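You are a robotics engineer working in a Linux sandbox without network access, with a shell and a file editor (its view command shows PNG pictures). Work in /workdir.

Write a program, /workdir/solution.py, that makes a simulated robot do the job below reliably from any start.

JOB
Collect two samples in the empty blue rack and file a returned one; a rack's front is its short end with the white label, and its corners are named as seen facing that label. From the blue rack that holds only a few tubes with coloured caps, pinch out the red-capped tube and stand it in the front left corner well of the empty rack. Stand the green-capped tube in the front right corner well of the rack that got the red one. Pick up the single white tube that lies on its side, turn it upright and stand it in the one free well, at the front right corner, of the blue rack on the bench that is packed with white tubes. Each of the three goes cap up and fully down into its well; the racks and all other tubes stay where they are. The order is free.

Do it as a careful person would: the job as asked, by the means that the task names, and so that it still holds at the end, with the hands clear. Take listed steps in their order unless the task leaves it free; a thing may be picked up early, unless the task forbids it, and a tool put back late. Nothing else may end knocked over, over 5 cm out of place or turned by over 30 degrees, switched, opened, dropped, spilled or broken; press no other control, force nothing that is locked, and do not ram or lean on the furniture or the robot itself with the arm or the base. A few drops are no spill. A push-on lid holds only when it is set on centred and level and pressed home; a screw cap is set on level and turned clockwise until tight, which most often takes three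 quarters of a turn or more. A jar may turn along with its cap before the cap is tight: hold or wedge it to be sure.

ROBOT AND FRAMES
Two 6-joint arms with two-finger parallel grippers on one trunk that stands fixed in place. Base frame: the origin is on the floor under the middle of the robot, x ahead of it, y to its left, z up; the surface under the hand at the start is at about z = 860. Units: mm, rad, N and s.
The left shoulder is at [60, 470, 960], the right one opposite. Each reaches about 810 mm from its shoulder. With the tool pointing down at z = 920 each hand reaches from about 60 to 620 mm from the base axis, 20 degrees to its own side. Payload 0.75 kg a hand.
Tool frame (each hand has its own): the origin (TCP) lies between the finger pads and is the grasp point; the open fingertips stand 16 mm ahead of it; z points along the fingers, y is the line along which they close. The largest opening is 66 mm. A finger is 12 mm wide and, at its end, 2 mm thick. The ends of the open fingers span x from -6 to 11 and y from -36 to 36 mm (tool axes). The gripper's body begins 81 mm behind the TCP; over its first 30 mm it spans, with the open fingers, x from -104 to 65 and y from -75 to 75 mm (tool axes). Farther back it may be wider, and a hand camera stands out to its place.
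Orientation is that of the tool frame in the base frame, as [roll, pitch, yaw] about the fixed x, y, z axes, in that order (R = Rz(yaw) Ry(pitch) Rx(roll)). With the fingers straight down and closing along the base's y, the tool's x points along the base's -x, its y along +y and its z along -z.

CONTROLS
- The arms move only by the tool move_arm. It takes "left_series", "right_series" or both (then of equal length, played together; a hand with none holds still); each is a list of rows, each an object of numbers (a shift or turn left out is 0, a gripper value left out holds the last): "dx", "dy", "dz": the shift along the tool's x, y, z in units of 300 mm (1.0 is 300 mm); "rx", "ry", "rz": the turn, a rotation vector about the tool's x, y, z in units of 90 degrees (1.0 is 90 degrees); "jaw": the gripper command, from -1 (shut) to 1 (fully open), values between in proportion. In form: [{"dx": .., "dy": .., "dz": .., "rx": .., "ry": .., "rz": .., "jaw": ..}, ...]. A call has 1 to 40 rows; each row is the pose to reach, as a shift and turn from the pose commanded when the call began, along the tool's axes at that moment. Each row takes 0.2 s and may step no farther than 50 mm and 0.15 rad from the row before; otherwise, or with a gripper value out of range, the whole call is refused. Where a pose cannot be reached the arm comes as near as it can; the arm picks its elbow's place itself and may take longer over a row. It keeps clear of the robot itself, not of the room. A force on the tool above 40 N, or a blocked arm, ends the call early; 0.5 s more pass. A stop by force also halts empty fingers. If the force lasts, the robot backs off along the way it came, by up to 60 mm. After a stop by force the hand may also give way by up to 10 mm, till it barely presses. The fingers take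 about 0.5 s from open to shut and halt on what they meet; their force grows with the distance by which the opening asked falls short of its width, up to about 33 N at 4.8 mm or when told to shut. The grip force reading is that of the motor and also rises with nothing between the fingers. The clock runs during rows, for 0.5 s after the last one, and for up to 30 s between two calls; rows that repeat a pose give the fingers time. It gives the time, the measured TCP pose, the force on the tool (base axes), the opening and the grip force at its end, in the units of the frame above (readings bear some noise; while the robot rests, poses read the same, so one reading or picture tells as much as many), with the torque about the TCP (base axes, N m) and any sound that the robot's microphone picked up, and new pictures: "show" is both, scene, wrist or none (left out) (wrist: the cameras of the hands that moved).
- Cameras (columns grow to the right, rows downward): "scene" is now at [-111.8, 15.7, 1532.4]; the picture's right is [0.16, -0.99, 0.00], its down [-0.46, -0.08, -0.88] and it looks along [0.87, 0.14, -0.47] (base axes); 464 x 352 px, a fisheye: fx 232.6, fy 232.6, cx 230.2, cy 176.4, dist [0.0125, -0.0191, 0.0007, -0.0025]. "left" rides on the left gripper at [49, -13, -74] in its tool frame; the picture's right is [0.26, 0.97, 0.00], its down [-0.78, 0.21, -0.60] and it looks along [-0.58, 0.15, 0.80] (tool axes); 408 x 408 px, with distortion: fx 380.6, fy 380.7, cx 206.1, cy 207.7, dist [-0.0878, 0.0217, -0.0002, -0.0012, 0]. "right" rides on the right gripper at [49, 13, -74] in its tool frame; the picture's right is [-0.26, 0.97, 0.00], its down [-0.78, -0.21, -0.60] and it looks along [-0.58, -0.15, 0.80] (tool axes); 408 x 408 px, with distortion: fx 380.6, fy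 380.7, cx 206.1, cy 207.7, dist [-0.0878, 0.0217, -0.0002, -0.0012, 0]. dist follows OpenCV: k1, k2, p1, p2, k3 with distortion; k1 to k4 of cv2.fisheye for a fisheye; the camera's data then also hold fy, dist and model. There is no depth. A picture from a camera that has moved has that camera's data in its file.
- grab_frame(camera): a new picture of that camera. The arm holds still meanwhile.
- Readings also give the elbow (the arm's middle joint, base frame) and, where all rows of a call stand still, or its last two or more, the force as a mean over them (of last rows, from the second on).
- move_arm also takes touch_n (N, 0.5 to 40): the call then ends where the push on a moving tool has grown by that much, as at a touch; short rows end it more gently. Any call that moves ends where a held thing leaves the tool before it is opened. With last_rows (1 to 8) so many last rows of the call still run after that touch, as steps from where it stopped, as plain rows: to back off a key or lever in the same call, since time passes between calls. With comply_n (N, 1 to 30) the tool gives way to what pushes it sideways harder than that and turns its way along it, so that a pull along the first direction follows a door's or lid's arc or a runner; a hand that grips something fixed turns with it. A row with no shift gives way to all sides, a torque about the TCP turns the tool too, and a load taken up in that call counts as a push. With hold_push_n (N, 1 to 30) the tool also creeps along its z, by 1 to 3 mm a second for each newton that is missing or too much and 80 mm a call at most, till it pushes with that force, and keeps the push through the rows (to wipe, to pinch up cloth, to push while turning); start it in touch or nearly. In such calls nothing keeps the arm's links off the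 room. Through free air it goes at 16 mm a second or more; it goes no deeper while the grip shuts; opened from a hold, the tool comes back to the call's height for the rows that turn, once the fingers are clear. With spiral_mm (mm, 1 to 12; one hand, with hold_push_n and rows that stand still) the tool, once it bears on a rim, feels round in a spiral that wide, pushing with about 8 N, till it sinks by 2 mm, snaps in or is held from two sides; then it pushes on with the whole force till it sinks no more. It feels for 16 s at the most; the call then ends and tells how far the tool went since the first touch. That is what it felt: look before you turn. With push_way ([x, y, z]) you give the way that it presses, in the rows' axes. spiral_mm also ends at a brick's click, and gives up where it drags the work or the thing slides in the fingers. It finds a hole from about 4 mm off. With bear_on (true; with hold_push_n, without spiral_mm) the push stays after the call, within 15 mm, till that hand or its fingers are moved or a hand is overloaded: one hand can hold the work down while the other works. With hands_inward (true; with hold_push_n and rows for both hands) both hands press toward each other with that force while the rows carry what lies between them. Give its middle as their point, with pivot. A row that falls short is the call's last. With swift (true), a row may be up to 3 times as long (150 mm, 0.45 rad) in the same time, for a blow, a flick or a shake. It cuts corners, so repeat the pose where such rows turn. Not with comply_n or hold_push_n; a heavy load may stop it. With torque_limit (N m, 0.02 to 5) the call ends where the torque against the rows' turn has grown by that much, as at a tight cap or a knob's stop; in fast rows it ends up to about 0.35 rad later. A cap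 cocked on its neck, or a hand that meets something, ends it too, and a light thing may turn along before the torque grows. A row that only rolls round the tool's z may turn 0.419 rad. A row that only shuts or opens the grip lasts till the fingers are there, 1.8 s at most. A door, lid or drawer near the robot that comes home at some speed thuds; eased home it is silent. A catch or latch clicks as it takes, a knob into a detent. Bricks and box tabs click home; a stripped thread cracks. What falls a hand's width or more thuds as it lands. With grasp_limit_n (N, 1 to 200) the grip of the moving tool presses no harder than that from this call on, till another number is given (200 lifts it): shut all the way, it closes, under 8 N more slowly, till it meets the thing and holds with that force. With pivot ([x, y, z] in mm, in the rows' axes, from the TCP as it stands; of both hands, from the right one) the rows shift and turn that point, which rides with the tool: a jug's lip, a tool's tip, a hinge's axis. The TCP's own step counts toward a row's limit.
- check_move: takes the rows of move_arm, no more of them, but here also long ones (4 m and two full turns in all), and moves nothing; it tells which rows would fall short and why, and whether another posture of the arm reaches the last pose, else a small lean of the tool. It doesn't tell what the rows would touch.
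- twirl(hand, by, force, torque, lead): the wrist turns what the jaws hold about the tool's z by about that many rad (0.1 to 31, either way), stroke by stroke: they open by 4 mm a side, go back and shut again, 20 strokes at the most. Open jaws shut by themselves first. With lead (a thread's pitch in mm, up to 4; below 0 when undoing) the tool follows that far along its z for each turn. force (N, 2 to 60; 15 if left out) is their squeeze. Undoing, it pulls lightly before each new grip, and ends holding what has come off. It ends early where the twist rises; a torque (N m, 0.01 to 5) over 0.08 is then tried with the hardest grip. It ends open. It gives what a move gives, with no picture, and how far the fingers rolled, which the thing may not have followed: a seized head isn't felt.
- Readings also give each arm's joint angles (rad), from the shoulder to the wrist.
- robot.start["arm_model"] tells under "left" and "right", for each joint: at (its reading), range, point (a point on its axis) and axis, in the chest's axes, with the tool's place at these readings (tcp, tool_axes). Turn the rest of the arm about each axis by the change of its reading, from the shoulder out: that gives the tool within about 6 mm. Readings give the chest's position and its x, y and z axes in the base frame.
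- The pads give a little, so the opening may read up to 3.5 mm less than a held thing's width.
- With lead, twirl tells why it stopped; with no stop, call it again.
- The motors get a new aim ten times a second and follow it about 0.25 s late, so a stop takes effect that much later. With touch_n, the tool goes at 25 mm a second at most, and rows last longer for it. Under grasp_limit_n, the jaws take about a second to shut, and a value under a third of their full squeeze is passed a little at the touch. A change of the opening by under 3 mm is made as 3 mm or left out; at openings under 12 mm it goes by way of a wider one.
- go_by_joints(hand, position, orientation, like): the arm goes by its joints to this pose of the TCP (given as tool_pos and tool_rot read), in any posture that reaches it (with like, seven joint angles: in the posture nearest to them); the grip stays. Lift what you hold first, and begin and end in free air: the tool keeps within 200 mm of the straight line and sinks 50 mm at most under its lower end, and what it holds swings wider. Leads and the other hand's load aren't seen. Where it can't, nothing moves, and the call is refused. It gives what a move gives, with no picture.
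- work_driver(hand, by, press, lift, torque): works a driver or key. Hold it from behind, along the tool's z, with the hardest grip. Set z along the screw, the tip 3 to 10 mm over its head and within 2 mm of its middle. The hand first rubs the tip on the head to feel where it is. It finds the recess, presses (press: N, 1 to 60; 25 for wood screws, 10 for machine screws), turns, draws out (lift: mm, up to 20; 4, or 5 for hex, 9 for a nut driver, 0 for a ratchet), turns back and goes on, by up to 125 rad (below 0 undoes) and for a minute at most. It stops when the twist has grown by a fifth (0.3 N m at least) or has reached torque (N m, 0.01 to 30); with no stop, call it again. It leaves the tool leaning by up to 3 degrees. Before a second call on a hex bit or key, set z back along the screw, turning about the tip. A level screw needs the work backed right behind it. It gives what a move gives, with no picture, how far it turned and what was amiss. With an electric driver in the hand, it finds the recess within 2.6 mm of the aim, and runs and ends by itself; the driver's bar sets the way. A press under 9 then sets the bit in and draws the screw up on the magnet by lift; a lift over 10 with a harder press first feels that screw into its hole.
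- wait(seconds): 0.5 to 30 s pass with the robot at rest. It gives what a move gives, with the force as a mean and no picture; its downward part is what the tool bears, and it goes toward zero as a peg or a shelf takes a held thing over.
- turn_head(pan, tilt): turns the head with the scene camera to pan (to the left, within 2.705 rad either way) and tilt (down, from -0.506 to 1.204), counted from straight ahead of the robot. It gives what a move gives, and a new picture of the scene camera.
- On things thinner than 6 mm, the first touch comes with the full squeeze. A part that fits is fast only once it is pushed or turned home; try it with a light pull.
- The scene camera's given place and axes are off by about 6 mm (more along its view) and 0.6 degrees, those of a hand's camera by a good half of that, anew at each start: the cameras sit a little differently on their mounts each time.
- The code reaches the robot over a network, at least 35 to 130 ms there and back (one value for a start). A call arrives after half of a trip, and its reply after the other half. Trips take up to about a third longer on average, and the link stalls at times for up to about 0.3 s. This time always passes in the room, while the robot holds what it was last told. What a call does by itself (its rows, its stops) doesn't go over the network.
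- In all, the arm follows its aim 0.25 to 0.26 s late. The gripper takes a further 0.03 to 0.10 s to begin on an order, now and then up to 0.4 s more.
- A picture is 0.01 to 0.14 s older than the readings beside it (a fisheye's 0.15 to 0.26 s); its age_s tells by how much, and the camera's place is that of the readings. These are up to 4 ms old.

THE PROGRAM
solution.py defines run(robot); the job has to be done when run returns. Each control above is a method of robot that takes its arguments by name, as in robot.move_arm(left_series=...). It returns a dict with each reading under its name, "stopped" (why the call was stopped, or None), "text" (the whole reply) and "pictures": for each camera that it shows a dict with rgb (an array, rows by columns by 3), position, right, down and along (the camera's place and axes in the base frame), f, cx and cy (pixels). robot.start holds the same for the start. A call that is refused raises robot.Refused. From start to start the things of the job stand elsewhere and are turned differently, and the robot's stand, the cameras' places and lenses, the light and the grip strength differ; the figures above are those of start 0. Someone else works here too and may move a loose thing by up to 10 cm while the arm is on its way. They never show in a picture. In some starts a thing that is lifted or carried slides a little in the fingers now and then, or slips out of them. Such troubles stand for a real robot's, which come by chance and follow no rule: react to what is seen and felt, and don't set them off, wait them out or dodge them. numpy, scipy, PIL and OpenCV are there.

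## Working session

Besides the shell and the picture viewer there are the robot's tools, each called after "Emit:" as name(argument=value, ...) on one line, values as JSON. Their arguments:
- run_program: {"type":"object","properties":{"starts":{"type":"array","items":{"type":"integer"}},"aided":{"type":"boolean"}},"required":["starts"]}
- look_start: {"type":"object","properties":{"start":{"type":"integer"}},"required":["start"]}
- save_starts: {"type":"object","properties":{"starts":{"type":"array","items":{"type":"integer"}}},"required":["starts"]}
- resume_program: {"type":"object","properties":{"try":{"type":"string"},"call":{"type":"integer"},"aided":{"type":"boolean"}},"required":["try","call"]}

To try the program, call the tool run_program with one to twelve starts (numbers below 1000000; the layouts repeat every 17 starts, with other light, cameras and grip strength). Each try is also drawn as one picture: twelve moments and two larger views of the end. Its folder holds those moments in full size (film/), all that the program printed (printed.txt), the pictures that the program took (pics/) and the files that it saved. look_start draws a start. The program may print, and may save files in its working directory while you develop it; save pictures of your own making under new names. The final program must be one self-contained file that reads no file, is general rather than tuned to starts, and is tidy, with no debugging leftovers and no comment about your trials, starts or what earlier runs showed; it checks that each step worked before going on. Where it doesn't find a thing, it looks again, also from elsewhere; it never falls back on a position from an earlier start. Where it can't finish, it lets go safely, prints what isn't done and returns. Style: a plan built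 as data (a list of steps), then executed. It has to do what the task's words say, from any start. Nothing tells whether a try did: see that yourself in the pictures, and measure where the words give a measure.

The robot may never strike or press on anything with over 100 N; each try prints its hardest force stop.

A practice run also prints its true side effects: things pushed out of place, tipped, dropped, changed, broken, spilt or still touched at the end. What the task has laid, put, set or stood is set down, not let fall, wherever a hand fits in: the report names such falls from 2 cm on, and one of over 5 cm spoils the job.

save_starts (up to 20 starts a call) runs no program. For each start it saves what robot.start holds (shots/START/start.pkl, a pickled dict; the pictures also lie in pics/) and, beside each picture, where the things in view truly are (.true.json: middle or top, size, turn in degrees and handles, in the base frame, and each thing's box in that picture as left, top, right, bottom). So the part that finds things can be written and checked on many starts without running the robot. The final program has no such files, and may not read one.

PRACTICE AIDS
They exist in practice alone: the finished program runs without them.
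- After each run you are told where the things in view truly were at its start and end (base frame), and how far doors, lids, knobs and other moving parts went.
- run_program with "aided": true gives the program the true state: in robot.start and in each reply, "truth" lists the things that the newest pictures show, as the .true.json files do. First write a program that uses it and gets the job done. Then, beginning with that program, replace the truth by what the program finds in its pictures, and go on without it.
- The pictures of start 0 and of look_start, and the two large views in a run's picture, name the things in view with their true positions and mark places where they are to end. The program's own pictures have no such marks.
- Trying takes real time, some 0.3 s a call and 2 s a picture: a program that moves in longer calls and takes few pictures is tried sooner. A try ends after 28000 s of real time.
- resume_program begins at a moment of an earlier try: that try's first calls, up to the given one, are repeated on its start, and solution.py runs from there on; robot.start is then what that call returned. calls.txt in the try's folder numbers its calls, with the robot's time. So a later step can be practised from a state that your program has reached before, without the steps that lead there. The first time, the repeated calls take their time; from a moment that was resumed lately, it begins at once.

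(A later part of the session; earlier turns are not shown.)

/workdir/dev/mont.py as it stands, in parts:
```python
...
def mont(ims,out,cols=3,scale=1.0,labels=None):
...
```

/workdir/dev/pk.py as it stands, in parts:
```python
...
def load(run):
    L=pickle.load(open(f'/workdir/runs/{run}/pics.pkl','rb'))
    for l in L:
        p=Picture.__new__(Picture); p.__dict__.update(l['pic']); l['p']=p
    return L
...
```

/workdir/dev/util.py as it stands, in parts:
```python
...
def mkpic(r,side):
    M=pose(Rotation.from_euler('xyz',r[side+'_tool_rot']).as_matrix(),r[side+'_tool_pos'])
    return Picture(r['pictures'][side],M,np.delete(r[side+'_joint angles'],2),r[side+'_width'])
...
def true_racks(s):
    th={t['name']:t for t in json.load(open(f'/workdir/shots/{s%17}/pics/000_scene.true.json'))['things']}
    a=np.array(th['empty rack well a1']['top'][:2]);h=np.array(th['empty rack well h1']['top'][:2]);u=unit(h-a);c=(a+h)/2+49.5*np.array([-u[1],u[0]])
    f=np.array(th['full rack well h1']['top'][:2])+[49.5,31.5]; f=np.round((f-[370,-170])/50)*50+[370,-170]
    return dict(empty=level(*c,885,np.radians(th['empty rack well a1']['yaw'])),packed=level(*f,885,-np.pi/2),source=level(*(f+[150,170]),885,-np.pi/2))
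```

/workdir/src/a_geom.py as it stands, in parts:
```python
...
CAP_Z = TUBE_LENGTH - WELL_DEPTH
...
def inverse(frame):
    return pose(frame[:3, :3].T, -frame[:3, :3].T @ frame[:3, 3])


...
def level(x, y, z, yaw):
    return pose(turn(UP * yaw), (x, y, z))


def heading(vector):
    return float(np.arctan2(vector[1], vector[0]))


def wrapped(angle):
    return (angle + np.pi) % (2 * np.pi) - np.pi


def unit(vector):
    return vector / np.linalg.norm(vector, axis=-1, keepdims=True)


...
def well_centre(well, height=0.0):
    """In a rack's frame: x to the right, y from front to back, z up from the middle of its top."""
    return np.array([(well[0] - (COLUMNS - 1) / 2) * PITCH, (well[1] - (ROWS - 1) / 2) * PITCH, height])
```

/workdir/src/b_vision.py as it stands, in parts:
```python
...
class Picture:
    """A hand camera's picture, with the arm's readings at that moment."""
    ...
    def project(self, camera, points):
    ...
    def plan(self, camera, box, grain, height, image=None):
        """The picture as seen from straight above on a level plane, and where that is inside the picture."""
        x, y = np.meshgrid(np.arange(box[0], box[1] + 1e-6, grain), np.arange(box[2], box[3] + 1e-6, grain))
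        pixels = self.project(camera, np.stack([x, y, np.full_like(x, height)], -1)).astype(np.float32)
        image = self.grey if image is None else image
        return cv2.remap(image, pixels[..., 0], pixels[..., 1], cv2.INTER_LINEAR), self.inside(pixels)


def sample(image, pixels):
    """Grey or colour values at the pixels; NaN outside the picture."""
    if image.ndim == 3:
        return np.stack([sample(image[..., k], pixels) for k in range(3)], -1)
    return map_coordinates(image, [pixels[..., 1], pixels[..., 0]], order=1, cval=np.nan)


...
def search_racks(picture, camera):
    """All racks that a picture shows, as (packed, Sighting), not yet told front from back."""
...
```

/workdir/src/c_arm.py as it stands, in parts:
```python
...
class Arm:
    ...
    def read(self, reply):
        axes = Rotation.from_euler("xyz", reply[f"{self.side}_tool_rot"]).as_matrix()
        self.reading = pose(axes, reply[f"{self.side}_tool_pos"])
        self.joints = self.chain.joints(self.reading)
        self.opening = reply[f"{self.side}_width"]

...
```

```bash
cd /workdir && cat dev/x.py dev/e7.py dev/e9.py dev/mk.sh dev/pk.py dev/util.py
```

```text
import pickle
np.set_printoptions(suppress=True,precision=2,linewidth=200)
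PICS=[]
def keep(arm,tag,**kw):
    p=arm.picture(); PICS.append(dict(tag=tag,side=arm.side,pic=p.__dict__,mount=arm.mount,tool=arm.tool(),**kw)); return p
def save(): pickle.dump(PICS,open('pics.pkl','wb'))
def truth(rep,name):
    for t in rep.get('truth',[]):
        if t['name']==name: return t
def true_frames(rep):
    a1=truth(rep,'empty rack well a1'); y=np.radians(a1['yaw'])
    e=np.array(a1['top'][:2])+31.5*np.array([np.cos(y),np.sin(y)])+49.5*np.array([-np.sin(y),np.cos(y)])
    f=np.array(truth(rep,'full rack well h1')['top'][:2])+[49.5,31.5]
    return dict(empty=level(*e,885,y),packed=level(*f,885,-np.pi/2),source=level(*(f+[150,170]),885,-np.pi/2))
def view_pose(arm,target,az,lean,dist):
    gaze=unit(np.array([-0.42,0.08*(1 if arm.side=='left' else -1),0.9]))
    return placed(leaning(az,lean),arm.mount[:3,3]+gaze*dist,target)
def radial(arm,p): return heading(p-arm.chain.shoulder)
def setup(robot):
    L,R=Arm(robot,'left'),Arm(robot,'right'); M=Map([L,R]); T=true_frames(robot.start)
    racks={n:M.add(n=='packed',T[n]) for n in T}
    M.covariance[racks['packed'].slot,racks['packed'].slot]=np.diag([0.1,0.1,1e-5])
    home={L:pose(leaning(-0.44,0.2),[430,280,1000]),R:pose(leaning(0.35,0.2),[480,-330,1000])}
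    for a in (L,R):
        a.sweep(home[a]); ps=[]
        for o in (53,33,13): a.set_opening(o); ps.append(a.picture())
        a.mount,q=fit_mount(ps); a.set_opening(66)
    def look(a,n,tag='v'):
        p=keep(a,tag); g=track_rack(p,inverse(M.frame(racks[n]))@a.camera(p),n=='packed')
        if g is None: print(tag,a.side,n,'not seen'); return None
        seen=a.camera(p)@inverse(g.camera); s=M.surprise(a,racks[n],g)
        d=difference(seen,M.frame(racks[n]),seen[:3,3])
        if tag!='v': print(tag,a.side,n,'marks',g.marks,'margin %.1f surprise %.1f'%(g.margin,s),d[:3],d[3:]*1e3)
        PICS[-1]['cam']=g.camera
        if g.marks>=30 and s<6: M.learn(a,racks[n],g)
        return a.camera(p)@inverse(g.camera)
    for a,names in ((R,('packed','empty')),(L,('empty',))):
        for n in names:
            c=T[n][:3,3]
            for da in (0.0,0.7*(1 if a is L else -1)):
                a.sweep(view_pose(a,c,radial(a,c)+da,0.25 if n=='source' else 0.1,200)); look(a,n)
        if a is R: a.sweep(home[a])
    return L,R,M,racks,look,home
def descend(a,point,goal,heights,tag):
    out=[]
    for h in heights:
        a.creep(point,goal+UP*h); out.append((carry(a.tool(),point)-goal-UP*h).round(1).tolist())
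    print(tag,out,'F',a.last[a.side+'_wrist_force'],'lag',((a.joints-a.chain.joints(a.command))*1e3).round())
def run(robot):
    L,R,M,racks,look,home=setup(robot); a=L
    def cycle(n0,w0,n1,w1,off,lean,spot=False):
        top=carry(M.frame(racks[n0]),well_centre(w0,CAP_Z)); Rm=leaning(radial(a,top),lean)
        a.sweep(placed(Rm,FINGERTIP,top+UP*40),opening=22); a.shift(-UP*25)
        F=look(a,n0,'pre'); top=carry(F,well_centre(w0,CAP_Z))
        descend(a,FINGERTIP,top,(10,6,3,-1,-5,-9),'pick')
        keep(a,'open')
        foot=carry(inverse(a.tool()),carry(F,well_centre(w0,-WELL_DEPTH))); axis=a.tool()[2,:3]
        a.set_opening(0); print('grip',a.opening,a.last['left_gripper_force'],'foot',foot,'moved',carry(a.tool(),foot)-carry(F,well_centre(w0,-WELL_DEPTH)))
        keep(a,'shut',foot=foot,axis=axis)
        descend(a,foot,carry(F,well_centre(w0,0)),(-15,-7,3),'lift'); a.shift(UP*35)
        keep(a,'up',foot=foot,axis=axis)
        g=carry(M.frame(racks[n1]),well_centre(w1)); Rm=turn(UP*(radial(a,g)-radial(a,top)))@a.tool()[:3,:3]
        Rm=turn(np.cross(Rm@axis,UP))@Rm
        a.sweep(placed(Rm,foot,g+UP*40)); a.shift(-UP*27)
        if spot:
            R.sweep(view_pose(R,g,radial(R,g),0.35,300)); look(R,n1,'spot')
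        F=look(a,n1,'hover'); PICS[-1].update(foot=foot,axis=axis)
        F=M.frame(racks[n1]) if F is None else F
        g=carry(F,well_centre(w1)+off)
        descend(a,foot,g,(9,5,2),'place'); keep(a,'rim',foot=foot,axis=axis)
        descend(a,foot,g,(-1,-4,-8),'place'); keep(a,'in',foot=foot,axis=axis)
        if spot: keep(R,'spot in')
        descend(a,foot,g,(-14,-20),'place')
        a.set_opening(20); keep(a,'let go'); a.shift(UP*45); look(a,n1,'after')
        print('TRUTH',truth(a.last,'red capped tube'),g)
        if spot: R.sweep(home[R])
    try:
        cycle('source',(0,0),'empty',(0,0),[0,0,0],0.4,True)
        cycle('empty',(0,0),'empty',(2,2),[1,0,0],0.15)
        cycle('empty',(2,2),'empty',(4,4),[0,1.7,0],0.15)
        cycle('empty',(4,4),'empty',(5,6),[-2.5,0,0],0.15)
    finally: save()
def run(robot):
    L,R,M,racks,look,home=setup(robot)
    try:
        c=np.array(truth(robot.start,'stray tube')['centre'],float)
        tube=pose(turn([np.pi/2,0,0]),[c[0],c[1]+21,863.6])
        L.sweep(view_pose(L,c,radial(L,c),0.0,260)); keep(L,'far',tube=inverse(L.tool())@tube)
        L.sweep(view_pose(L,c,radial(L,c)+0.8,0.0,170)); keep(L,'near',tube=inverse(L.tool())@tube)
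        g=carry(tube,[0,0,13])-UP*2.6; Rm=leaning(-np.pi/2,0.15)
        L.sweep(placed(Rm,FINGERTIP,g+UP*45),opening=30); L.shift(-UP*28); keep(L,'hover',tube=inverse(L.tool())@tube)
        descend(L,FINGERTIP,g,(10,5,2,0),'pick'); keep(L,'down',tube=inverse(L.tool())@tube)
        L.set_opening(0); print('grip',L.opening,L.last['left_gripper_force']); held=inverse(L.tool())@tube; keep(L,'shut',tube=held)
        L.shift(UP*70); keep(L,'up',tube=held)
        take=inverse(placed(leaning(0,0.15),FINGERTIP,UP*(TUBE_LENGTH-7)))
        def poses(x):
            t=pose(turn(UP*x[3])@turn([x[4],0,0]),x[:3]*100)
            return t@level(0,0,0,x[5])@inverse(held), t@level(0,0,0,x[6])@inverse(take)
        def cost(x):
            g,r=poses(x); bg,br=L.bulk(g),R.bulk(r); low=min((b[:,2]-b[:,3]).min() for b in (bg,br))
            return L.strain(g)+R.strain(r)+shortfall(gap(bg,br),45,10)+shortfall(low,935,10)+shortfall(x[2]*100,935,10)+((x[:3]*100-[*c[:2],900])**2).sum()/150**2
        o=minimize(cost,[c[0]/100-.3,c[1]/100-.5,9.6,0,0.9,0,0],method='BFGS',options=dict(maxiter=25)); gp,rp=poses(o.x); print(o.fun,o.x)
        L.sweep(gp); t=L.tool()@held; ax=t[:3,2]
        R.sweep(shifted(rp,ax*120)); keep(R,'r120',tube=inverse(R.tool())@t)
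        R.sweep(shifted(rp,ax*45),opening=26); keep(R,'r45',tube=inverse(R.tool())@t); keep(L,'l45',tube=held)
        R.shift(-ax*22); keep(R,'r20',tube=inverse(R.tool())@t)
        goal=carry(t,[0,0,35]); out=[]
        for h in (14,9,5,2,0):
            R.creep(FINGERTIP,goal+ax*h,weights=(1,1,1)); out.append(((carry(R.tool(),FINGERTIP)-goal-ax*h)@R.tool()[:3,:3]).round(1).tolist())
        print('take',out,R.last['stopped']); keep(R,'r0',tube=inverse(R.tool())@t)
        R.set_opening(0); print('grip',R.opening,R.last['right_gripper_force']); h2=inverse(R.tool())@t; keep(R,'both',tube=h2); keep(L,'both',tube=held)
        L.set_opening(24); L.shift(-L.tool()[:3,2]*50); keep(R,'got',tube=h2); keep(L,'gave',tube=inverse(L.tool())@R.tool()@h2)
        L.sweep(shifted(L.tool(),[-30,80,60]),opening=66)
        g=carry(M.frame(racks['packed']),well_centre(FRONT_RIGHT)); foot=h2[:3,3]
        Rm=leaning(radial(R,g),0.15); Rm=turn(np.cross(Rm@h2[:3,2],UP))@Rm
        R.sweep(placed(Rm,foot,g+UP*50))
        L.sweep(view_pose(L,g+UP*50,radial(L,g),0.6,300)); print('spot',L.strain(L.tool()),gap(L.bulk(L.tool()),R.bulk(R.tool())))
        look(L,'packed','spot'); PICS[-1]['tube']=inverse(L.tool())@R.tool()@h2
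        R.shift(-UP*25); F=look(R,'packed','hover'); PICS[-1]['tube']=h2
        keep(L,'spot2',tube=inverse(L.tool())@R.tool()@h2)
        print('TRUTH',truth(L.last,'stray tube'),carry(R.tool()@h2,[0,0,21]))
    finally: save()
#!/bin/bash
cd /workdir; cat src/[a-y]_*.py "$@" > solution.py; python3 -m py_compile solution.py
exec(open('/workdir/dev/util.py').read())
def load(run):
    L=pickle.load(open(f'/workdir/runs/{run}/pics.pkl','rb'))
    for l in L:
        p=Picture.__new__(Picture); p.__dict__.update(l['pic']); l['p']=p
    return L
def dot(a,p,cam,P,col=(0,255,0),r=2):
    for q in p.project(cam,np.atleast_2d(P)): cv2.circle(a,tuple(np.round(q*8).astype(int)),r*8,col,1,cv2.LINE_AA,3)
if __name__=='__main__' and len(sys.argv)>1:
    L=load(sys.argv[1]); cols=int(sys.argv[2]); sc=float(sys.argv[3]); ims=[];lab=[]
    idx=eval('np.r_['+sys.argv[4]+']') if len(sys.argv)>4 else range(len(L))
    for i in idx:
        l=L[i]; a=bgr(l['p'],0.8)
        if 'foot' in l: dot(a,l['p'],l['mount'],[l['foot'],l['foot']+42*l['axis']])
        if 'tube' in l: dot(a,l['p'],l['mount'],carry(l['tube'],[[0,0,0],[0,0,42]]))
        if 'cam' in l: draw_rack(a,l['p'],l['cam'])
        ims.append(a[::-1,::-1]); lab.append(f"{i} {l['tag']}")
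    mont(ims,'/workdir/dev/m.png',cols,sc,lab)
def frame_of(foot,axis):
    return pose(turn(np.cross(UP,axis)/max(1e-9,np.linalg.norm(np.cross(UP,axis)))*np.arccos(axis[2])),foot)
def show_trace(tr,tube,span,size=200):
    p=tr.picture; px,_,_=tube_outline(p,tr.camera,tube,span); ref=p.project(tr.camera,on_axis(tube,tr.heights))@[1,1j]; got=tr.pixels@[1,1j]
    sp=(got[1]-got[0])/(ref[1]-ref[0]); z=(px.reshape(-1,2)@[1,1j]-ref[0])*sp+got[0]
    c=z.mean(); half=max(25,np.abs(z-c).max()*1.4); k=size/2/half
    Mx=np.array([[k,0,size/2-k*c.real],[0,k,size/2-k*c.imag]]); a=cv2.warpAffine(bgr(p,0.8),Mx,(size,size),flags=cv2.INTER_CUBIC)
    for w,col in [(v,(0,0,255)) for v in z]+[(v,(0,255,0)) for v in got]+[(ref[0],(255,0,255))]:
        cv2.circle(a,tuple(np.round((Mx@[w.real,w.imag,1])*8).astype(int)),8,col,-1,cv2.LINE_AA,3)
    return a[::-1,::-1]
import sys,os,json,pickle,glob,time
sys.path.insert(0,'/workdir/dev')
from mont import mont
for f in sorted(glob.glob('/workdir/src/[a-y]_*.py')): exec(compile(open(f).read(),f,'exec'))
np.set_printoptions(suppress=True,precision=2,linewidth=200)
def mkpic(r,side):
    M=pose(Rotation.from_euler('xyz',r[side+'_tool_rot']).as_matrix(),r[side+'_tool_pos'])
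    return Picture(r['pictures'][side],M,np.delete(r[side+'_joint angles'],2),r[side+'_width'])
def bgr(p,gamma=1): return np.ascontiguousarray((255*(p.rgb[:,:,::-1]/255)**gamma).astype(np.uint8))
def draw_rack(a,p,cam,col=(0,255,0),h=0):
    P=p.project(cam,np.array([[-36,-54,h],[36,-54,h],[36,54,h],[-36,54,h]]))
    cv2.polylines(a,[np.round(P*8).astype(np.int32)],True,col,1,cv2.LINE_AA,3); cv2.line(a,tuple(P[0].astype(int)),tuple(P[1].astype(int)),(0,0,255),1)
def true_racks(s):
    th={t['name']:t for t in json.load(open(f'/workdir/shots/{s%17}/pics/000_scene.true.json'))['things']}
    a=np.array(th['empty rack well a1']['top'][:2]);h=np.array(th['empty rack well h1']['top'][:2]);u=unit(h-a);c=(a+h)/2+49.5*np.array([-u[1],u[0]])
    f=np.array(th['full rack well h1']['top'][:2])+[49.5,31.5]; f=np.round((f-[370,-170])/50)*50+[370,-170]
    return dict(empty=level(*c,885,np.radians(th['empty rack well a1']['yaw'])),packed=level(*f,885,-np.pi/2),source=level(*(f+[150,170]),885,-np.pi/2))
```

```bash
cd /workdir && cat dev/t18.py; ls runs/013_start3 runs/013_start3/pics | head -40; ls shots/3 shots/3/pics; cat shots/3/pics/000_scene.true.json | head -c 1500
```

```text
sys_argv=[]
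import sys; sys.argv=sys.argv[:1]
exec(open('/workdir/dev/pk.py').read())
ims=[];lab=[]
def go(l,t,span,name):
    t0=time.time(); tr=trace_tube(l['p'],l['mount'],t,span); ims.append(show_trace(tr,t,span)); lab.append(f"{name} {tr.quality:.2f} {time.time()-t0:.2f}s"); return tr
L=load('013_start3')
for i,span in ((6,(0,42)),(7,(0,42)),(8,(0,42)),(9,(0,42)),(11,(22,42)),(13,(22,42)),(14,(22,42)),(15,(22,42)),(16,(22,42)),(19,(0,28)),(20,(0,28)),(21,(0,28)),(22,(0,28)),(23,(0,28))): go(L[i],L[i]['tube'],span,i)
L=load('011_start2'); t=frame_of(L[13]['foot'],L[13]['axis']); T={}
for i in (11,13,14,15): T[i]=go(L[i],t,(0,28),i)
for i,j in ((12,13),(16,15)):
    l=dict(L[i]); l['mount']=inverse(L[j]['tool'])@l['tool']@l['mount']; T[i]=go(l,t,(0,28),i)
    f,m=locate_tube([T[j],T[i]],[0.15,0.5],t,FINGERTIP,np.array([3,.5,3,.03,.15,.03])); print(i,f[:3,3],f[:3,2],t[:3,3],t[:3,2],m)
mont(ims,'dev/m.png',7,1,lab)
F=L[12]['tool']@L[12]['mount']@inverse(L[12]['cam'])
for i in range(13,20):
    l=L[i]; cam=inverse(F)@l['tool']@l['mount']; g=track_rack(l['p'],cam,False)
    if g is None: print(i,None); continue
    print(i,l['tag'],g.marks,difference(g.camera,cam,well_centre((0,0)))*[1,1,1,1e3,1e3,1e3], 'foot',carry(g.camera@inverse(l['mount']),t[:3,3])-well_centre((0,0)))
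runs/013_start3:
calls.txt
film
film.png
pics
pics.pkl
printed.txt
solution.py

runs/013_start3/pics:
000_left.json
000_left.png
000_right.json
000_right.png
000_scene.json
000_scene.png
003_left.json
003_left.png
006_left.json
006_left.png
008_left.json
008_left.png
013_right.json
013_right.png
016_right.json
016_right.png
018_right.json
018_right.png
022_right.json
022_right.png
025_right.json
025_right.png
027_right.json
027_right.png
030_right.json
030_right.png
034_left.json
034_left.png
036_left.json
036_left.png
shots/3:
pics
start.pkl

shots/3/pics:
000_left.json
000_left.png
000_left.true.json
000_right.json
000_right.png
000_right.true.json
000_scene.json
000_scene.png
000_scene.true.json
{"time_s": 0.0, "things": [{"name": "red capped tube", "centre": [520.0, 32.0, 881.0], "size": [8.0, 8.0, 38.0], "yaw": -90.0, "tilt": 0, "foot_top_z": [862.0, 900.0]}, {"name": "empty rack well a1", "top": [431.0, -47.0, 862.0], "size": [8.0, 8.0], "yaw": 72.0}, {"name": "green capped tube", "centre": [520.0, -31.0, 881.0], "size": [8.0, 8.0, 38.0], "yaw": -90.0, "tilt": 0, "foot_top_z": [862.0, 900.0]}, {"name": "empty rack well h1", "top": [450.0, 13.0, 862.0], "size": [8.0, 8.0], "yaw": 72.0}, {"name": "stray tube", "centre": [410.0, 179.0, 864.0], "size": [8.0, 8.0, 42.0], "yaw": -90.0, "tilt": 89, "foot_top_z": [859.0, 868.0]}, {"name": "full rack well h1", "top": [370.0, -201.0, 862.0], "size": [8.0, 8.0], "yaw": -90.0}, {"name": "sample tube", "centre": [371.0, -139.0, 883.0], "size": [8.0, 8.0, 42.0], "yaw": 135.0, "tilt": 0, "foot_top_z": [862.0, 904.0]}, {"name": "sample tube", "centre": [371.0, -148.0, 883.0], "size": [8.0, 8.0, 42.0], "yaw": 90.0, "tilt": 0, "foot_top_z": [862.0, 904.0]}, {"name": "sample tube", "centre": [370.0, -157.0, 883.0], "size": [8.0, 8.0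, 42.0], "yaw": 0.0, "tilt": 0, "foot_top_z": [862.0, 904.0]}, {"name": "sample tube", "centre": [371.0, -166.0, 883.0], "size": [8.0, 8.0, 42.0], "yaw": 135.0, "tilt": 0, "foot_top_z": [862.0, 904.0]}, {"name": "sample tube", "centre": [370.0, -175.0, 883.0], "size": [8.0, 8.0, 42.0], "yaw": 0.0, "tilt": 0, "foot_top_z": [862.0, 904.0]}, {"name": "sample tube", "centre": [380.0, -138.0, 883.0], "size": [
```

```bash
cd /workdir && cat dev/mont.py; python3 dev/pk.py 011_start2 5 0.75 7:22; cp dev/m.png dev/m1.png; python3 dev/pk.py 013_start3 6 0.6 6:24; cp dev/m.png dev/m2.png; cat runs/011_start2/printed.txt | head -50
```

```text
import sys,cv2,numpy as np,glob
def mont(ims,out,cols=3,scale=1.0,labels=None):
    o=[]
    for i,im in enumerate(ims):
        if scale!=1: im=cv2.resize(im,None,fx=scale,fy=scale,interpolation=cv2.INTER_CUBIC)
        im=np.ascontiguousarray(im)
        if labels: cv2.putText(im,labels[i],(3,14),0,0.5,(0,255,255),1)
        o.append(im)
    h=max(i.shape[0] for i in o); w=max(i.shape[1] for i in o)
    rows=(len(o)+cols-1)//cols
    M=np.zeros((rows*h,cols*w,3),np.uint8)
    for i,im in enumerate(o): M[i//cols*h:i//cols*h+im.shape[0],i%cols*w:i%cols*w+im.shape[1]]=im
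    cv2.imwrite(out,M)
if __name__=='__main__':
    d=sys.argv[1]; cols=int(sys.argv[2]); sc=float(sys.argv[3])
    fs=[sorted(glob.glob(f'{d}/pics/{a}*.png'))[0] for a in sys.argv[4:]]
    mont([cv2.imread(f)[::-1,::-1] if 'scene' not in f else cv2.imread(f) for f in fs],'dev/m.png',cols,sc,[f.split('/')[-1] for f in fs])
v right packed marks 93 margin 10.2 surprise 1.2 [-5.69 -2.04  0.31] [ 19.59  41.17 -16.76]
v right packed marks 95 margin 14.9 surprise 1.3 [ 0.17  0.92 -0.43] [1.38 0.89 1.05]
v right empty marks 77 margin 13.3 surprise 0.6 [ 7.92 -8.84 -0.75] [ -0.68   0.39 -15.99]
v right empty marks 77 margin 15.8 surprise 0.9 [0.25 0.39 0.23] [-0.68 -1.77  1.16]
v left empty marks 77 margin 13.7 surprise 1.8 [-8.35 14.35  1.88] [10.12 18.73 59.  ]
v left empty marks 77 margin 13.7 surprise 1.8 [-0.85 -0.37  0.05] [-1.93  4.82 -0.45]
v left source marks 72 margin 8.3 surprise 1.1 [ 0.3  -4.37 -1.55] [ 1.82 -0.42  1.02]
v left source marks 69 margin 9.7 surprise 1.2 [-0.49  0.22  0.41] [-2.14  1.04  1.61]
pre left source marks 44 margin 3.3 surprise 1.0 [-0.18  0.2  -0.7 ] [-0.29  1.24 -1.4 ]
pick [[0.2, 0.6, 0.3], [0.4, -0.7, 1.8], [0.4, 0.9, -0.8], [0.3, -0.0, -0.1], [-0.6, -0.1, -0.1], [-0.4, 0.4, -0.9]] F [4.3, -5.0, 5.8] lag [-3. -5. -8.  1.  9. -1.]
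grip 7.0 22.0 foot [16.4  -0.08 45.27] moved [ 0.78 -0.69 -0.85]
lift [[0.4, 0.7, -0.5], [-0.3, 0.9, -2.6], [0.5, -0.9, 2.3]] F [-8.5, 10.2, -7.0] lag [ 5. 16. 10. -4. -6.  8.]
spot right empty marks 77 margin 15.1 surprise 1.1 [-0.3  -0.05 -0.79] [2.49 1.93 1.5 ]
hover left empty not seen
place [[0.0, 1.1, -0.5], [0.8, -0.3, -0.8], [-0.1, 0.1, 0.6]] F [3.6, -4.2, 6.1] lag [ 3. -8. -9.  5.  9.  2.]
place [[0.3, -0.1, 0.2], [1.3, -1.7, 2.4], [1.7, -3.0, 6.4]] F [12.0, -13.5, 14.7] lag [  4. -16. -18.   7.  -1.   3.]
place [[-2.7, 3.0, -5.8], [-0.3, 1.3, -2.5]] F [-12.7, 16.3, -1.7] lag [-3. -8.  9. 10. -1. -5.]
after left empty not seen
TRUTH {'name': 'red capped tube', 'centre': [395.0, 9.0, 881.0], 'size': [8.0, 8.0, 38.0], 'yaw': -103.0, 'tilt': 0, 'foot_top_z': [862.0, 900.0]} [396.08   3.94 885.  ]
pre left empty not seen
Traceback (most recent call last):
  File "solution.py", line 721, in run
    cycle('empty',(0,0),'empty',(2,2),[1,0,0],0.15)
    ~~~~~^^^^^^^^^^^^^^^^^^^^^^^^^^^^^^^^^^^^^^^^^^
  File "solution.py", line 696, in cycle
    F=look(a,n0,'pre'); top=carry(F,well_centre(w0,CAP_Z))
                            ~~~~~^^^^^^^^^^^^^^^^^^^^^^^^^
  File "solution.py", line 60, in carry
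    return np.asarray(points, float) @ frame[:3, :3].T + frame[:3, 3]
                                       ~~~~~^^^^^^^^
TypeError: 'NoneType' object is not subscriptableTraceback (most recent call last):
  File "/workdir/dev/pk.py", line 13, in <module>
    l=L[i]; a=bgr(l['p'],0.8)
      ~^^^
IndexError: list index out of range
```

View /workdir/dev/m1.png

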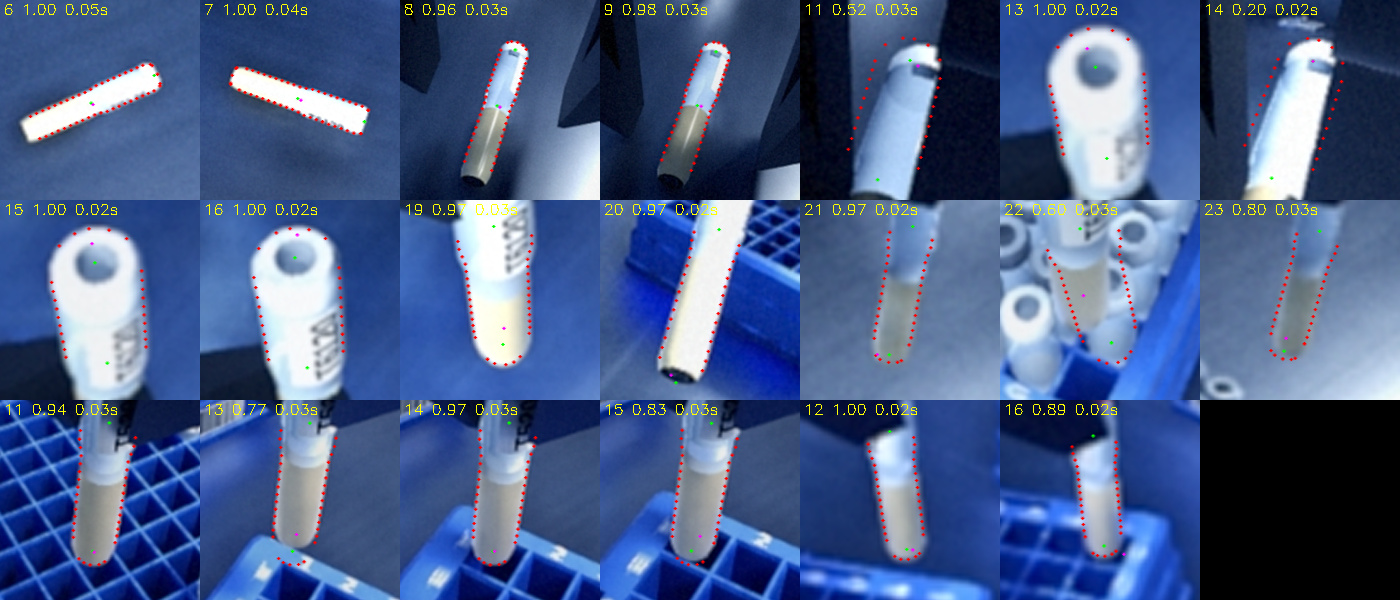

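View /workdir/dev/m2.png

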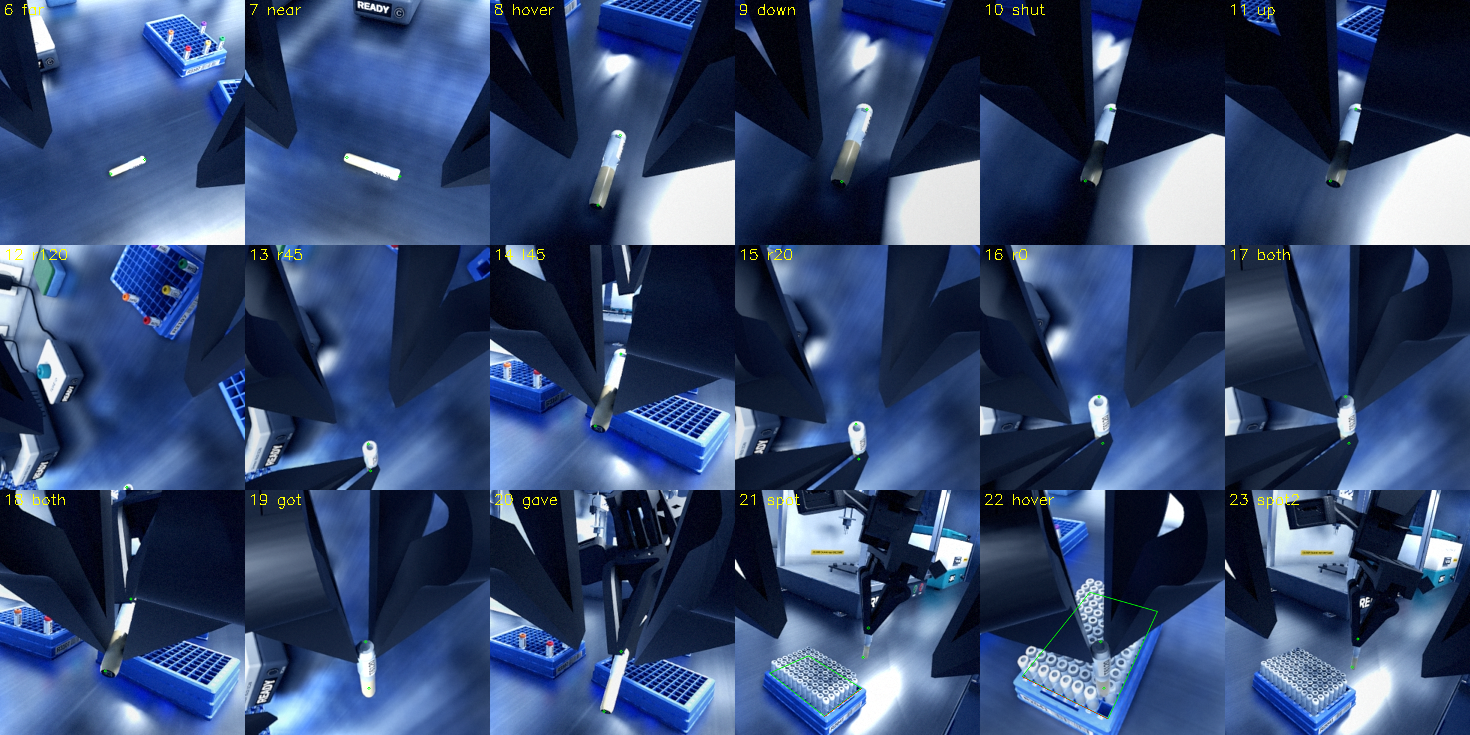

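```bash
cd /workdir && cat dev/t9.py; echo ----; cat dev/t8.py; ls runs/008_start1 runs/009_start2; ls runs/008_start1/pics | wc -l; ls runs/009_start2/pics | wc -l; cat runs/013_start3/calls.txt | tail -5; cat runs/013_start3/printed.txt | tail -12
```

```text
exec(open('/workdir/dev/util.py').read())
data={}
for s in (0,2,3,5):
    L=pickle.load(open(f'runs/009_start{s}/log.pkl','rb')); st=pickle.load(open(f'shots/{s}/start.pkl','rb')); TR=true_racks(s); ims=[]
    for side in('left','right'):
        K=Chain(st,side)
        t0=time.time(); mount,qual=fit_mount([mkpic(l['reply'],side) for l in L if l['side']==side and l['tag']=='f'])
        print(s,side,'mount',qual,round(time.time()-t0,1))
        obs=[]
        for l in L:
            if l['side']!=side or l['tag']!='v': continue
            p=mkpic(l['reply'],side); cam=p.reading@mount; a=bgr(p); out=[]
            for packed,g in search_racks(p,cam):
                W=cam@inverse(g.camera); n=min(TR,key=lambda k:np.linalg.norm(TR[k][:2,3]-W[:2,3]))
                if abs(wrapped(heading(W[:,0])-heading(TR[n][:,0])))>np.pi/2: g.camera=level(0,0,0,np.pi)@g.camera
                true=TR[n]@g.camera@inverse(mount); d=difference(true,p.reading,p.reading[:3,3])
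                out.append(f'{n[:3]}{"" if packed==(n=="packed") else "!!"} n{g.marks} m{g.margin:.0f} d{d[:3].round(1)} {np.degrees(d[3:]).round(1)}')
                draw_rack(a,p,g.camera,h=19*packed)
                if g.margin>3 and g.marks>30: obs.append((n,K.joints(p.reading),g.camera,g.marks,K.joints(pose(l['cmd'][1],l['cmd'][0]))))
            if s==2: print(K.joints(p.reading),out)
            ims.append(a[::-1,::-1])
        data[s,side]=(K.__dict__,mount,obs,TR)
    mont(ims,f'dev/m{s}.png',7,0.55)
pickle.dump(data,open('dev/post.pkl','wb'))
----
exec(open('/workdir/dev/util.py').read())
ims=[]
for s in range(0,37):
    st=pickle.load(open(f'shots/{s}/start.pkl','rb')); TR=true_racks(s); out=[]
    for side in('left','right'):
        p=mkpic(st,side); cam=p.reading@p.given_mount; t0=time.time(); F=search_racks(p,cam); a=bgr(p)
        for packed,g in F:
            W=cam@inverse(g.camera); n=min(TR,key=lambda k:np.linalg.norm(TR[k][:2,3]-W[:2,3]))
            out.append(f'{side[0]}:{n[:3]}{"" if packed==(n=="packed") else "!!"} n{g.marks} m{g.margin:.0f} d{np.linalg.norm(TR[n][:2,3]-W[:2,3]):.0f} y{np.degrees(wrapped(2*(heading(W[:,0])-heading(TR[n][:,0]))))/2:.0f}')
            draw_rack(a,p,g.camera,h=19*packed)
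        ims.append(a[::-1,::-1])
    print(s,out,round(time.time()-t0,1))
mont(ims[:20],'dev/m.png',5,0.8)
runs/008_start1:
calls.txt
film
film.png
log.pkl
pics
printed.txt
solution.py

runs/009_start2:
calls.txt
film
film.png
log.pkl
pics
printed.txt
solution.py
26
86
69 99.3 s move_arm
70 100.0 s move_arm
71 101.4 s move_arm
72 102.2 s move_arm
73 103.0 s move_arm
pick [[1.0, -0.3, -0.0], [-0.2, 0.8, 0.2], [-0.8, -0.8, -0.1], [-0.8, -0.6, 0.0]] F [3.6, -3.3, 9.2] lag [ -4. -16.  -3.  -4.   0.  -0.]
grip 5.5 32.6
0.33611890054182103 [ 3.95  1.5   9.35  0.15  1.05  0.08 -0.29]
take [[-0.2, 0.8, -0.9], [0.3, -1.2, 0.2], [-0.1, -0.2, 0.1], [-0.5, 0.4, 0.1], [-0.5, 0.2, -0.1]] None
grip 7.0 33.1
spot 5.138517948588858e-05 73.83208539440889
spot left packed marks 95 margin 14.9 surprise 1.1 [ 0.56  1.2  -0.21] [-0.59  3.1  -1.16]
hover right packed marks 31 margin 3.9 surprise 0.7 [ 0.12 -0.18 -0.04] [-5.17 -1.46  0.77]
TRUTH {'name': 'stray tube', 'centre': [367.0, -204.0, 940.0], 'size': [8.0, 8.0, 42.0], 'yaw': -27.0, 'tilt': 1, 'foot_top_z': [919.0, 961.0]} [ 368.35 -203.02  940.31]
```

```bash
cd /workdir && cat > dev/t19.py <<'EOF'
exec(open('/workdir/dev/util.py').read())
out=[]
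def add(s,p,cam,tag):
    TR=true_racks(s)
    for packed,g in search_racks(p,cam):
        W=cam@inverse(g.camera); n=min(TR,key=lambda k:np.linalg.norm(TR[k][:2,3]-W[:2,3]))
        if abs(wrapped(heading(W[:,0])-heading(TR[n][:,0])))>np.pi/2: g.camera=level(0,0,0,np.pi)@g.camera
        d=dict(p.__dict__); d['rgb']=d['rgb'].astype(np.uint8); d.pop('grey')
        out.append(dict(s=s,tag=tag,name=n,pic=d,cam=g.camera,marks=g.marks,margin=g.margin,off=np.linalg.norm(TR[n][:2,3]-W[:2,3]),z=W[2,3]-885))
for s in range(37):
    st=pickle.load(open(f'shots/{s}/start.pkl','rb'))
    for side in('left','right'):
        p=mkpic(st,side); add(s,p,p.reading@p.given_mount,'start')
for s in (0,2,3,5):
    L=pickle.load(open(f'runs/009_start{s}/log.pkl','rb'))
    for l in L:
        if l['tag']=='v':
            p=mkpic(l['reply'],l['side']); add(s,p,p.reading@p.given_mount,'v')
pickle.dump(out,open('dev/sights.pkl','wb'))
from collections import Counter
print(Counter((o['tag'],o['name']) for o in out))
EOF
time python3 dev/t19.py
cat >> dev/util.py <<'EOF'
def unpack(d):
    p=Picture.__new__(Picture); p.__dict__.update(d); p.rgb=np.asarray(p.rgb,np.float32); p.grey=cv2.cvtColor(p.rgb,cv2.COLOR_RGB2GRAY); return p
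EOF
cat > dev/t20.py <<'EOF'
exec(open('/workdir/dev/util.py').read())
S=pickle.load(open('dev/sights.pkl','rb'))
ring=np.c_[2.9*np.cos(np.arange(12)*np.pi/6),2.9*np.sin(np.arange(12)*np.pi/6),np.zeros(12)]
res={}
for o in S:
    if o['name']!='source' or o['margin']<2: continue
    p=unpack(o['pic']); row=[]
    for n,w in (('red',(0,0)),('green',(7,0)),('yellow',(4,0)),('orange',(0,5)),('purple',(7,5)),('none',(3,3)),('behind',(0,1))):
        c=np.median(sample(p.rgb,p.project(o['cam'],ring+well_centre(w,CAP_Z))),0)
        if np.isnan(c).any(): continue
        h=cv2.cvtColor(np.float32([[c/255]]),cv2.COLOR_RGB2HSV)[0,0]; res.setdefault(n,[]).append(np.r_[(h[0]+60)%360-60,h[1:],c,o['s']])
for n,v in res.items():
    v=np.array(v); print(n,len(v)); print(np.percentile(v[:,:6],[0,5,50,95,100],axis=0))
ims=[]
for o in [o for o in S if o['name']=='empty'][::3][:36]:
    p=unpack(o['pic']); a,_=p.plan(o['cam'],(-50,50,-85,85),0.8,0.0,p.rgb); ims.append(a[::-1,:,::-1].astype(np.uint8))
mont(ims,'dev/m.png',12,1)
EOF
python3 dev/t20.py
```

```text
Counter({('v', 'empty'): 66, ('v', 'source'): 57, ('v', 'packed'): 43, ('start', 'source'): 38, ('start', 'packed'): 37, ('start', 'empty'): 36})
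green 59
[[148.74   0.52   0.13   0.34  10.05  32.38]
 [149.45   0.58   0.26   4.7   24.7   50.33]
 [159.15   0.74   0.69  46.69 176.83 127.1 ]
 [225.52   0.91   0.95  94.43 242.73 173.95]
 [227.72   1.     0.97 111.33 246.15 194.13]]
yellow 58
[[ 43.18   0.12   0.08   3.21   6.77  21.5 ]
 [ 50.19   0.19   0.6  149.99 144.97  66.83]
 [ 55.73   0.42   0.92 234.12 223.79 134.17]
 [ 86.04   0.72   1.   255.   254.48 201.28]
 [228.31   0.87   1.   255.   255.   224.02]]
purple 59
[[224.75   0.49   0.28   6.54  15.53  71.18]
 [245.83   0.51   0.58  55.9   39.45 148.76]
 [256.33   0.66   0.81 112.27  74.9  207.52]
 [267.53   0.78   0.98 163.43 111.81 250.34]
 [272.36   0.95   0.99 191.28 122.08 251.26]]
none 58
[[217.45   0.46   0.04   1.05   2.7   11.31]
 [218.32   0.52   0.41   2.13  25.32 103.52]
 [224.72   0.91   0.61  14.31  49.35 155.36]
 [229.14   0.98   0.75  85.73 116.47 190.28]
 [231.56   0.99   0.85 116.5  152.49 216.35]]
red 54
[[-24.71   0.56   0.01   0.19   0.57   2.34]
 [-23.39   0.6    0.55 139.52  19.56  42.78]
 [-12.26   0.73   0.81 206.47  53.81  89.94]
 [ -7.3    0.86   0.96 245.93  94.14 122.61]
 [229.33   0.92   0.99 253.   110.72 135.6 ]]
orange 55
[[ -0.97   0.28   0.09   2.51   7.69  23.83]
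 [  0.8    0.33   0.69 175.07 104.62  75.69]
 [ 21.13   0.49   0.89 227.44 157.04 113.43]
 [ 42.42   0.63   1.   254.63 207.7  162.  ]
 [225.42   0.89   1.   255.   248.32 183.64]]
behind 54
[[216.21   0.42   0.     0.     0.06   0.84]
 [219.86   0.48   0.3    0.39  13.94  75.76]
 [223.82   0.78   0.53  26.15  54.29 135.05]
 [236.16   1.     0.89  95.85 132.56 226.33]
 [245.7    1.     0.9  132.86 164.17 230.22]]
real	1m56.644s
user	1m46.993s
sys	0m12.255s
```

View /workdir/dev/m.png

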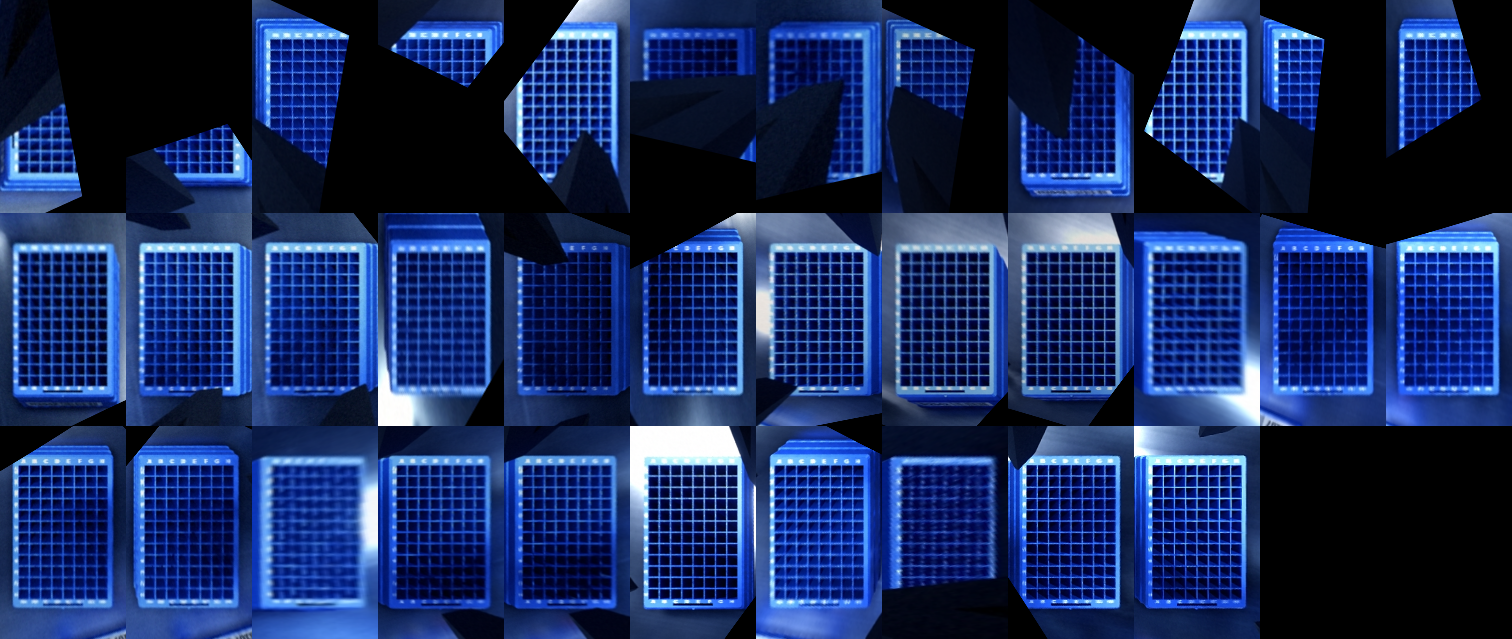

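```bash
cd /workdir && cat > dev/t21.py <<'EOF'
exec(open('/workdir/dev/util.py').read())
S=pickle.load(open('dev/sights.pkl','rb'))
ims=[];lab=[]
for o in S:
    if o['margin']<2 or o['tag']!='v': continue
    p=unpack(o['pic'])
    for end in (-1,1):
        eye=o['cam'][:3,3]-[0,64*end,-16]; facing=unit(eye)[1]*end
        if facing<0.25: continue
        x,z=np.meshgrid(np.arange(-48,48,0.5),np.arange(4,-30,-0.5))
        a=np.nan_to_num(sample(p.rgb,p.project(o['cam'],np.stack([x,np.full_like(x,63*end),z],-1))))
        ims.append(a[:,:,::-1].astype(np.uint8)); lab.append(f"{o['name'][0]}{end} {facing:.2f}")
print(len(ims))
mont(ims[:70],'dev/m.png',7,1,lab)
EOF
python3 dev/t21.py
```

```text
54
```

View /workdir/dev/m.png

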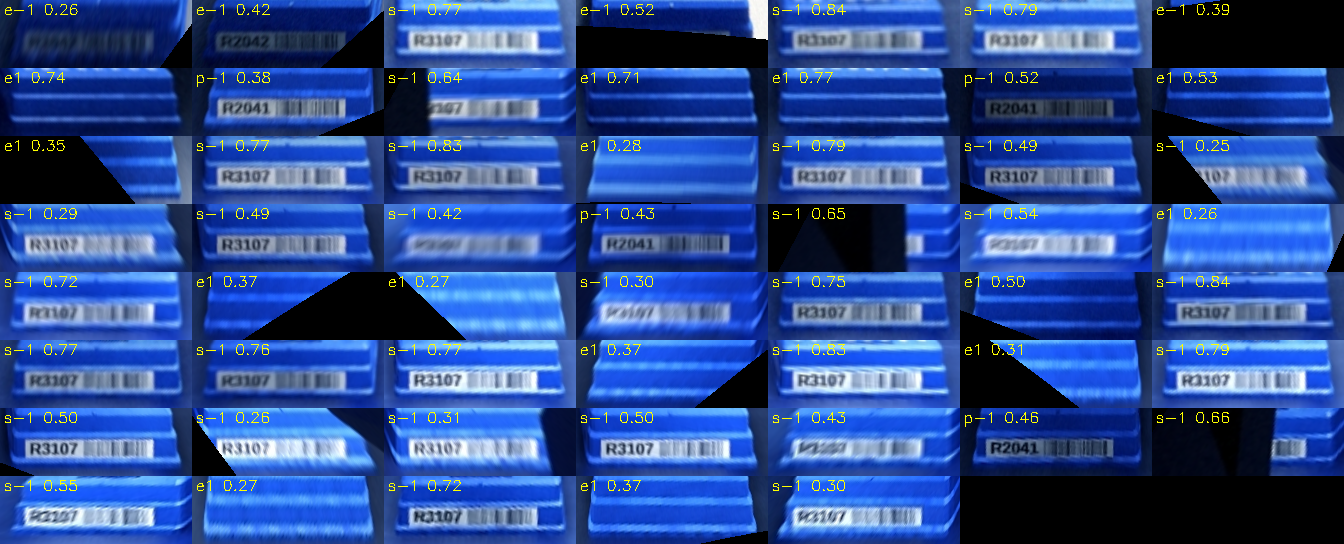

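```bash
cd /workdir && cat > dev/t22.py <<'EOF'
exec(open('/workdir/dev/util.py').read())
S=pickle.load(open('dev/sights.pkl','rb'))
lab={-1:[],1:[]}; slot={-1:[],1:[]}; prof={-1:[],1:[]}
def strip(p,cam,xs,y,z): return sample(p.rgb,p.project(cam,np.c_[xs,np.full(len(xs),y),np.full(len(xs),z)]))
for o in S:
    if o['margin']<2 or o['name']=='packed': continue
    p=unpack(o['pic']); cam=o['cam']
    for end in (-1,1):
        facing=unit(cam[:3,3]-[0,64*end,-16])[1]*end
        xs=np.linspace(-28,28,29)
        a,b=strip(p,cam,xs,63*end,-16),strip(p,cam,xs,61*end,-4)
        if facing>0.25 and not np.isnan(a+b).any() and (b[:,2]>35).all():
            lab[end].append(np.median(a[:,0]/(a[:,2]+5))-np.median(b[:,0]/(b[:,2]+5)))
        xs=np.linspace(-11,11,12); xo=np.r_[np.linspace(-30,-20,6),np.linspace(20,30,6)]
        ys=np.arange(55,62,0.5)
        A=np.array([strip(p,cam,xs,y*end,0)[:,2].mean() for y in ys]); B=np.array([strip(p,cam,xo,y*end,0)[:,2].mean() for y in ys])
        if not np.isnan(A+B).any() and strip(p,cam,xo,57*end,0)[:,2].min()>60:
            prof[end].append(1-A/B); slot[end].append((1-A/B)[6:10].mean())
for e in (-1,1):
    print(e,len(lab[e]),np.percentile(lab[e],[0,5,50,95,100])); print('slot',len(slot[e]),np.percentile(slot[e],[0,5,50,95,100])); print(np.median(prof[e],0))
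EOF
python3 dev/t22.py
```

```text
-1 36 [0.24 0.38 0.64 0.72 0.73]
slot 109 [-0.11  0.08  0.22  0.36  0.44]
[ 0.    0.01  0.04  0.13  0.29  0.42  0.42  0.27  0.12  0.03  0.01 -0.   -0.   -0.  ]
1 10 [-0.1  -0.1   0.01  0.02  0.03]
slot 119 [-0.15 -0.03 -0.    0.08  0.68]
[-0. -0.  0.  0.  0.  0.  0. -0. -0. -0. -0.  0.  0.  0.]
```

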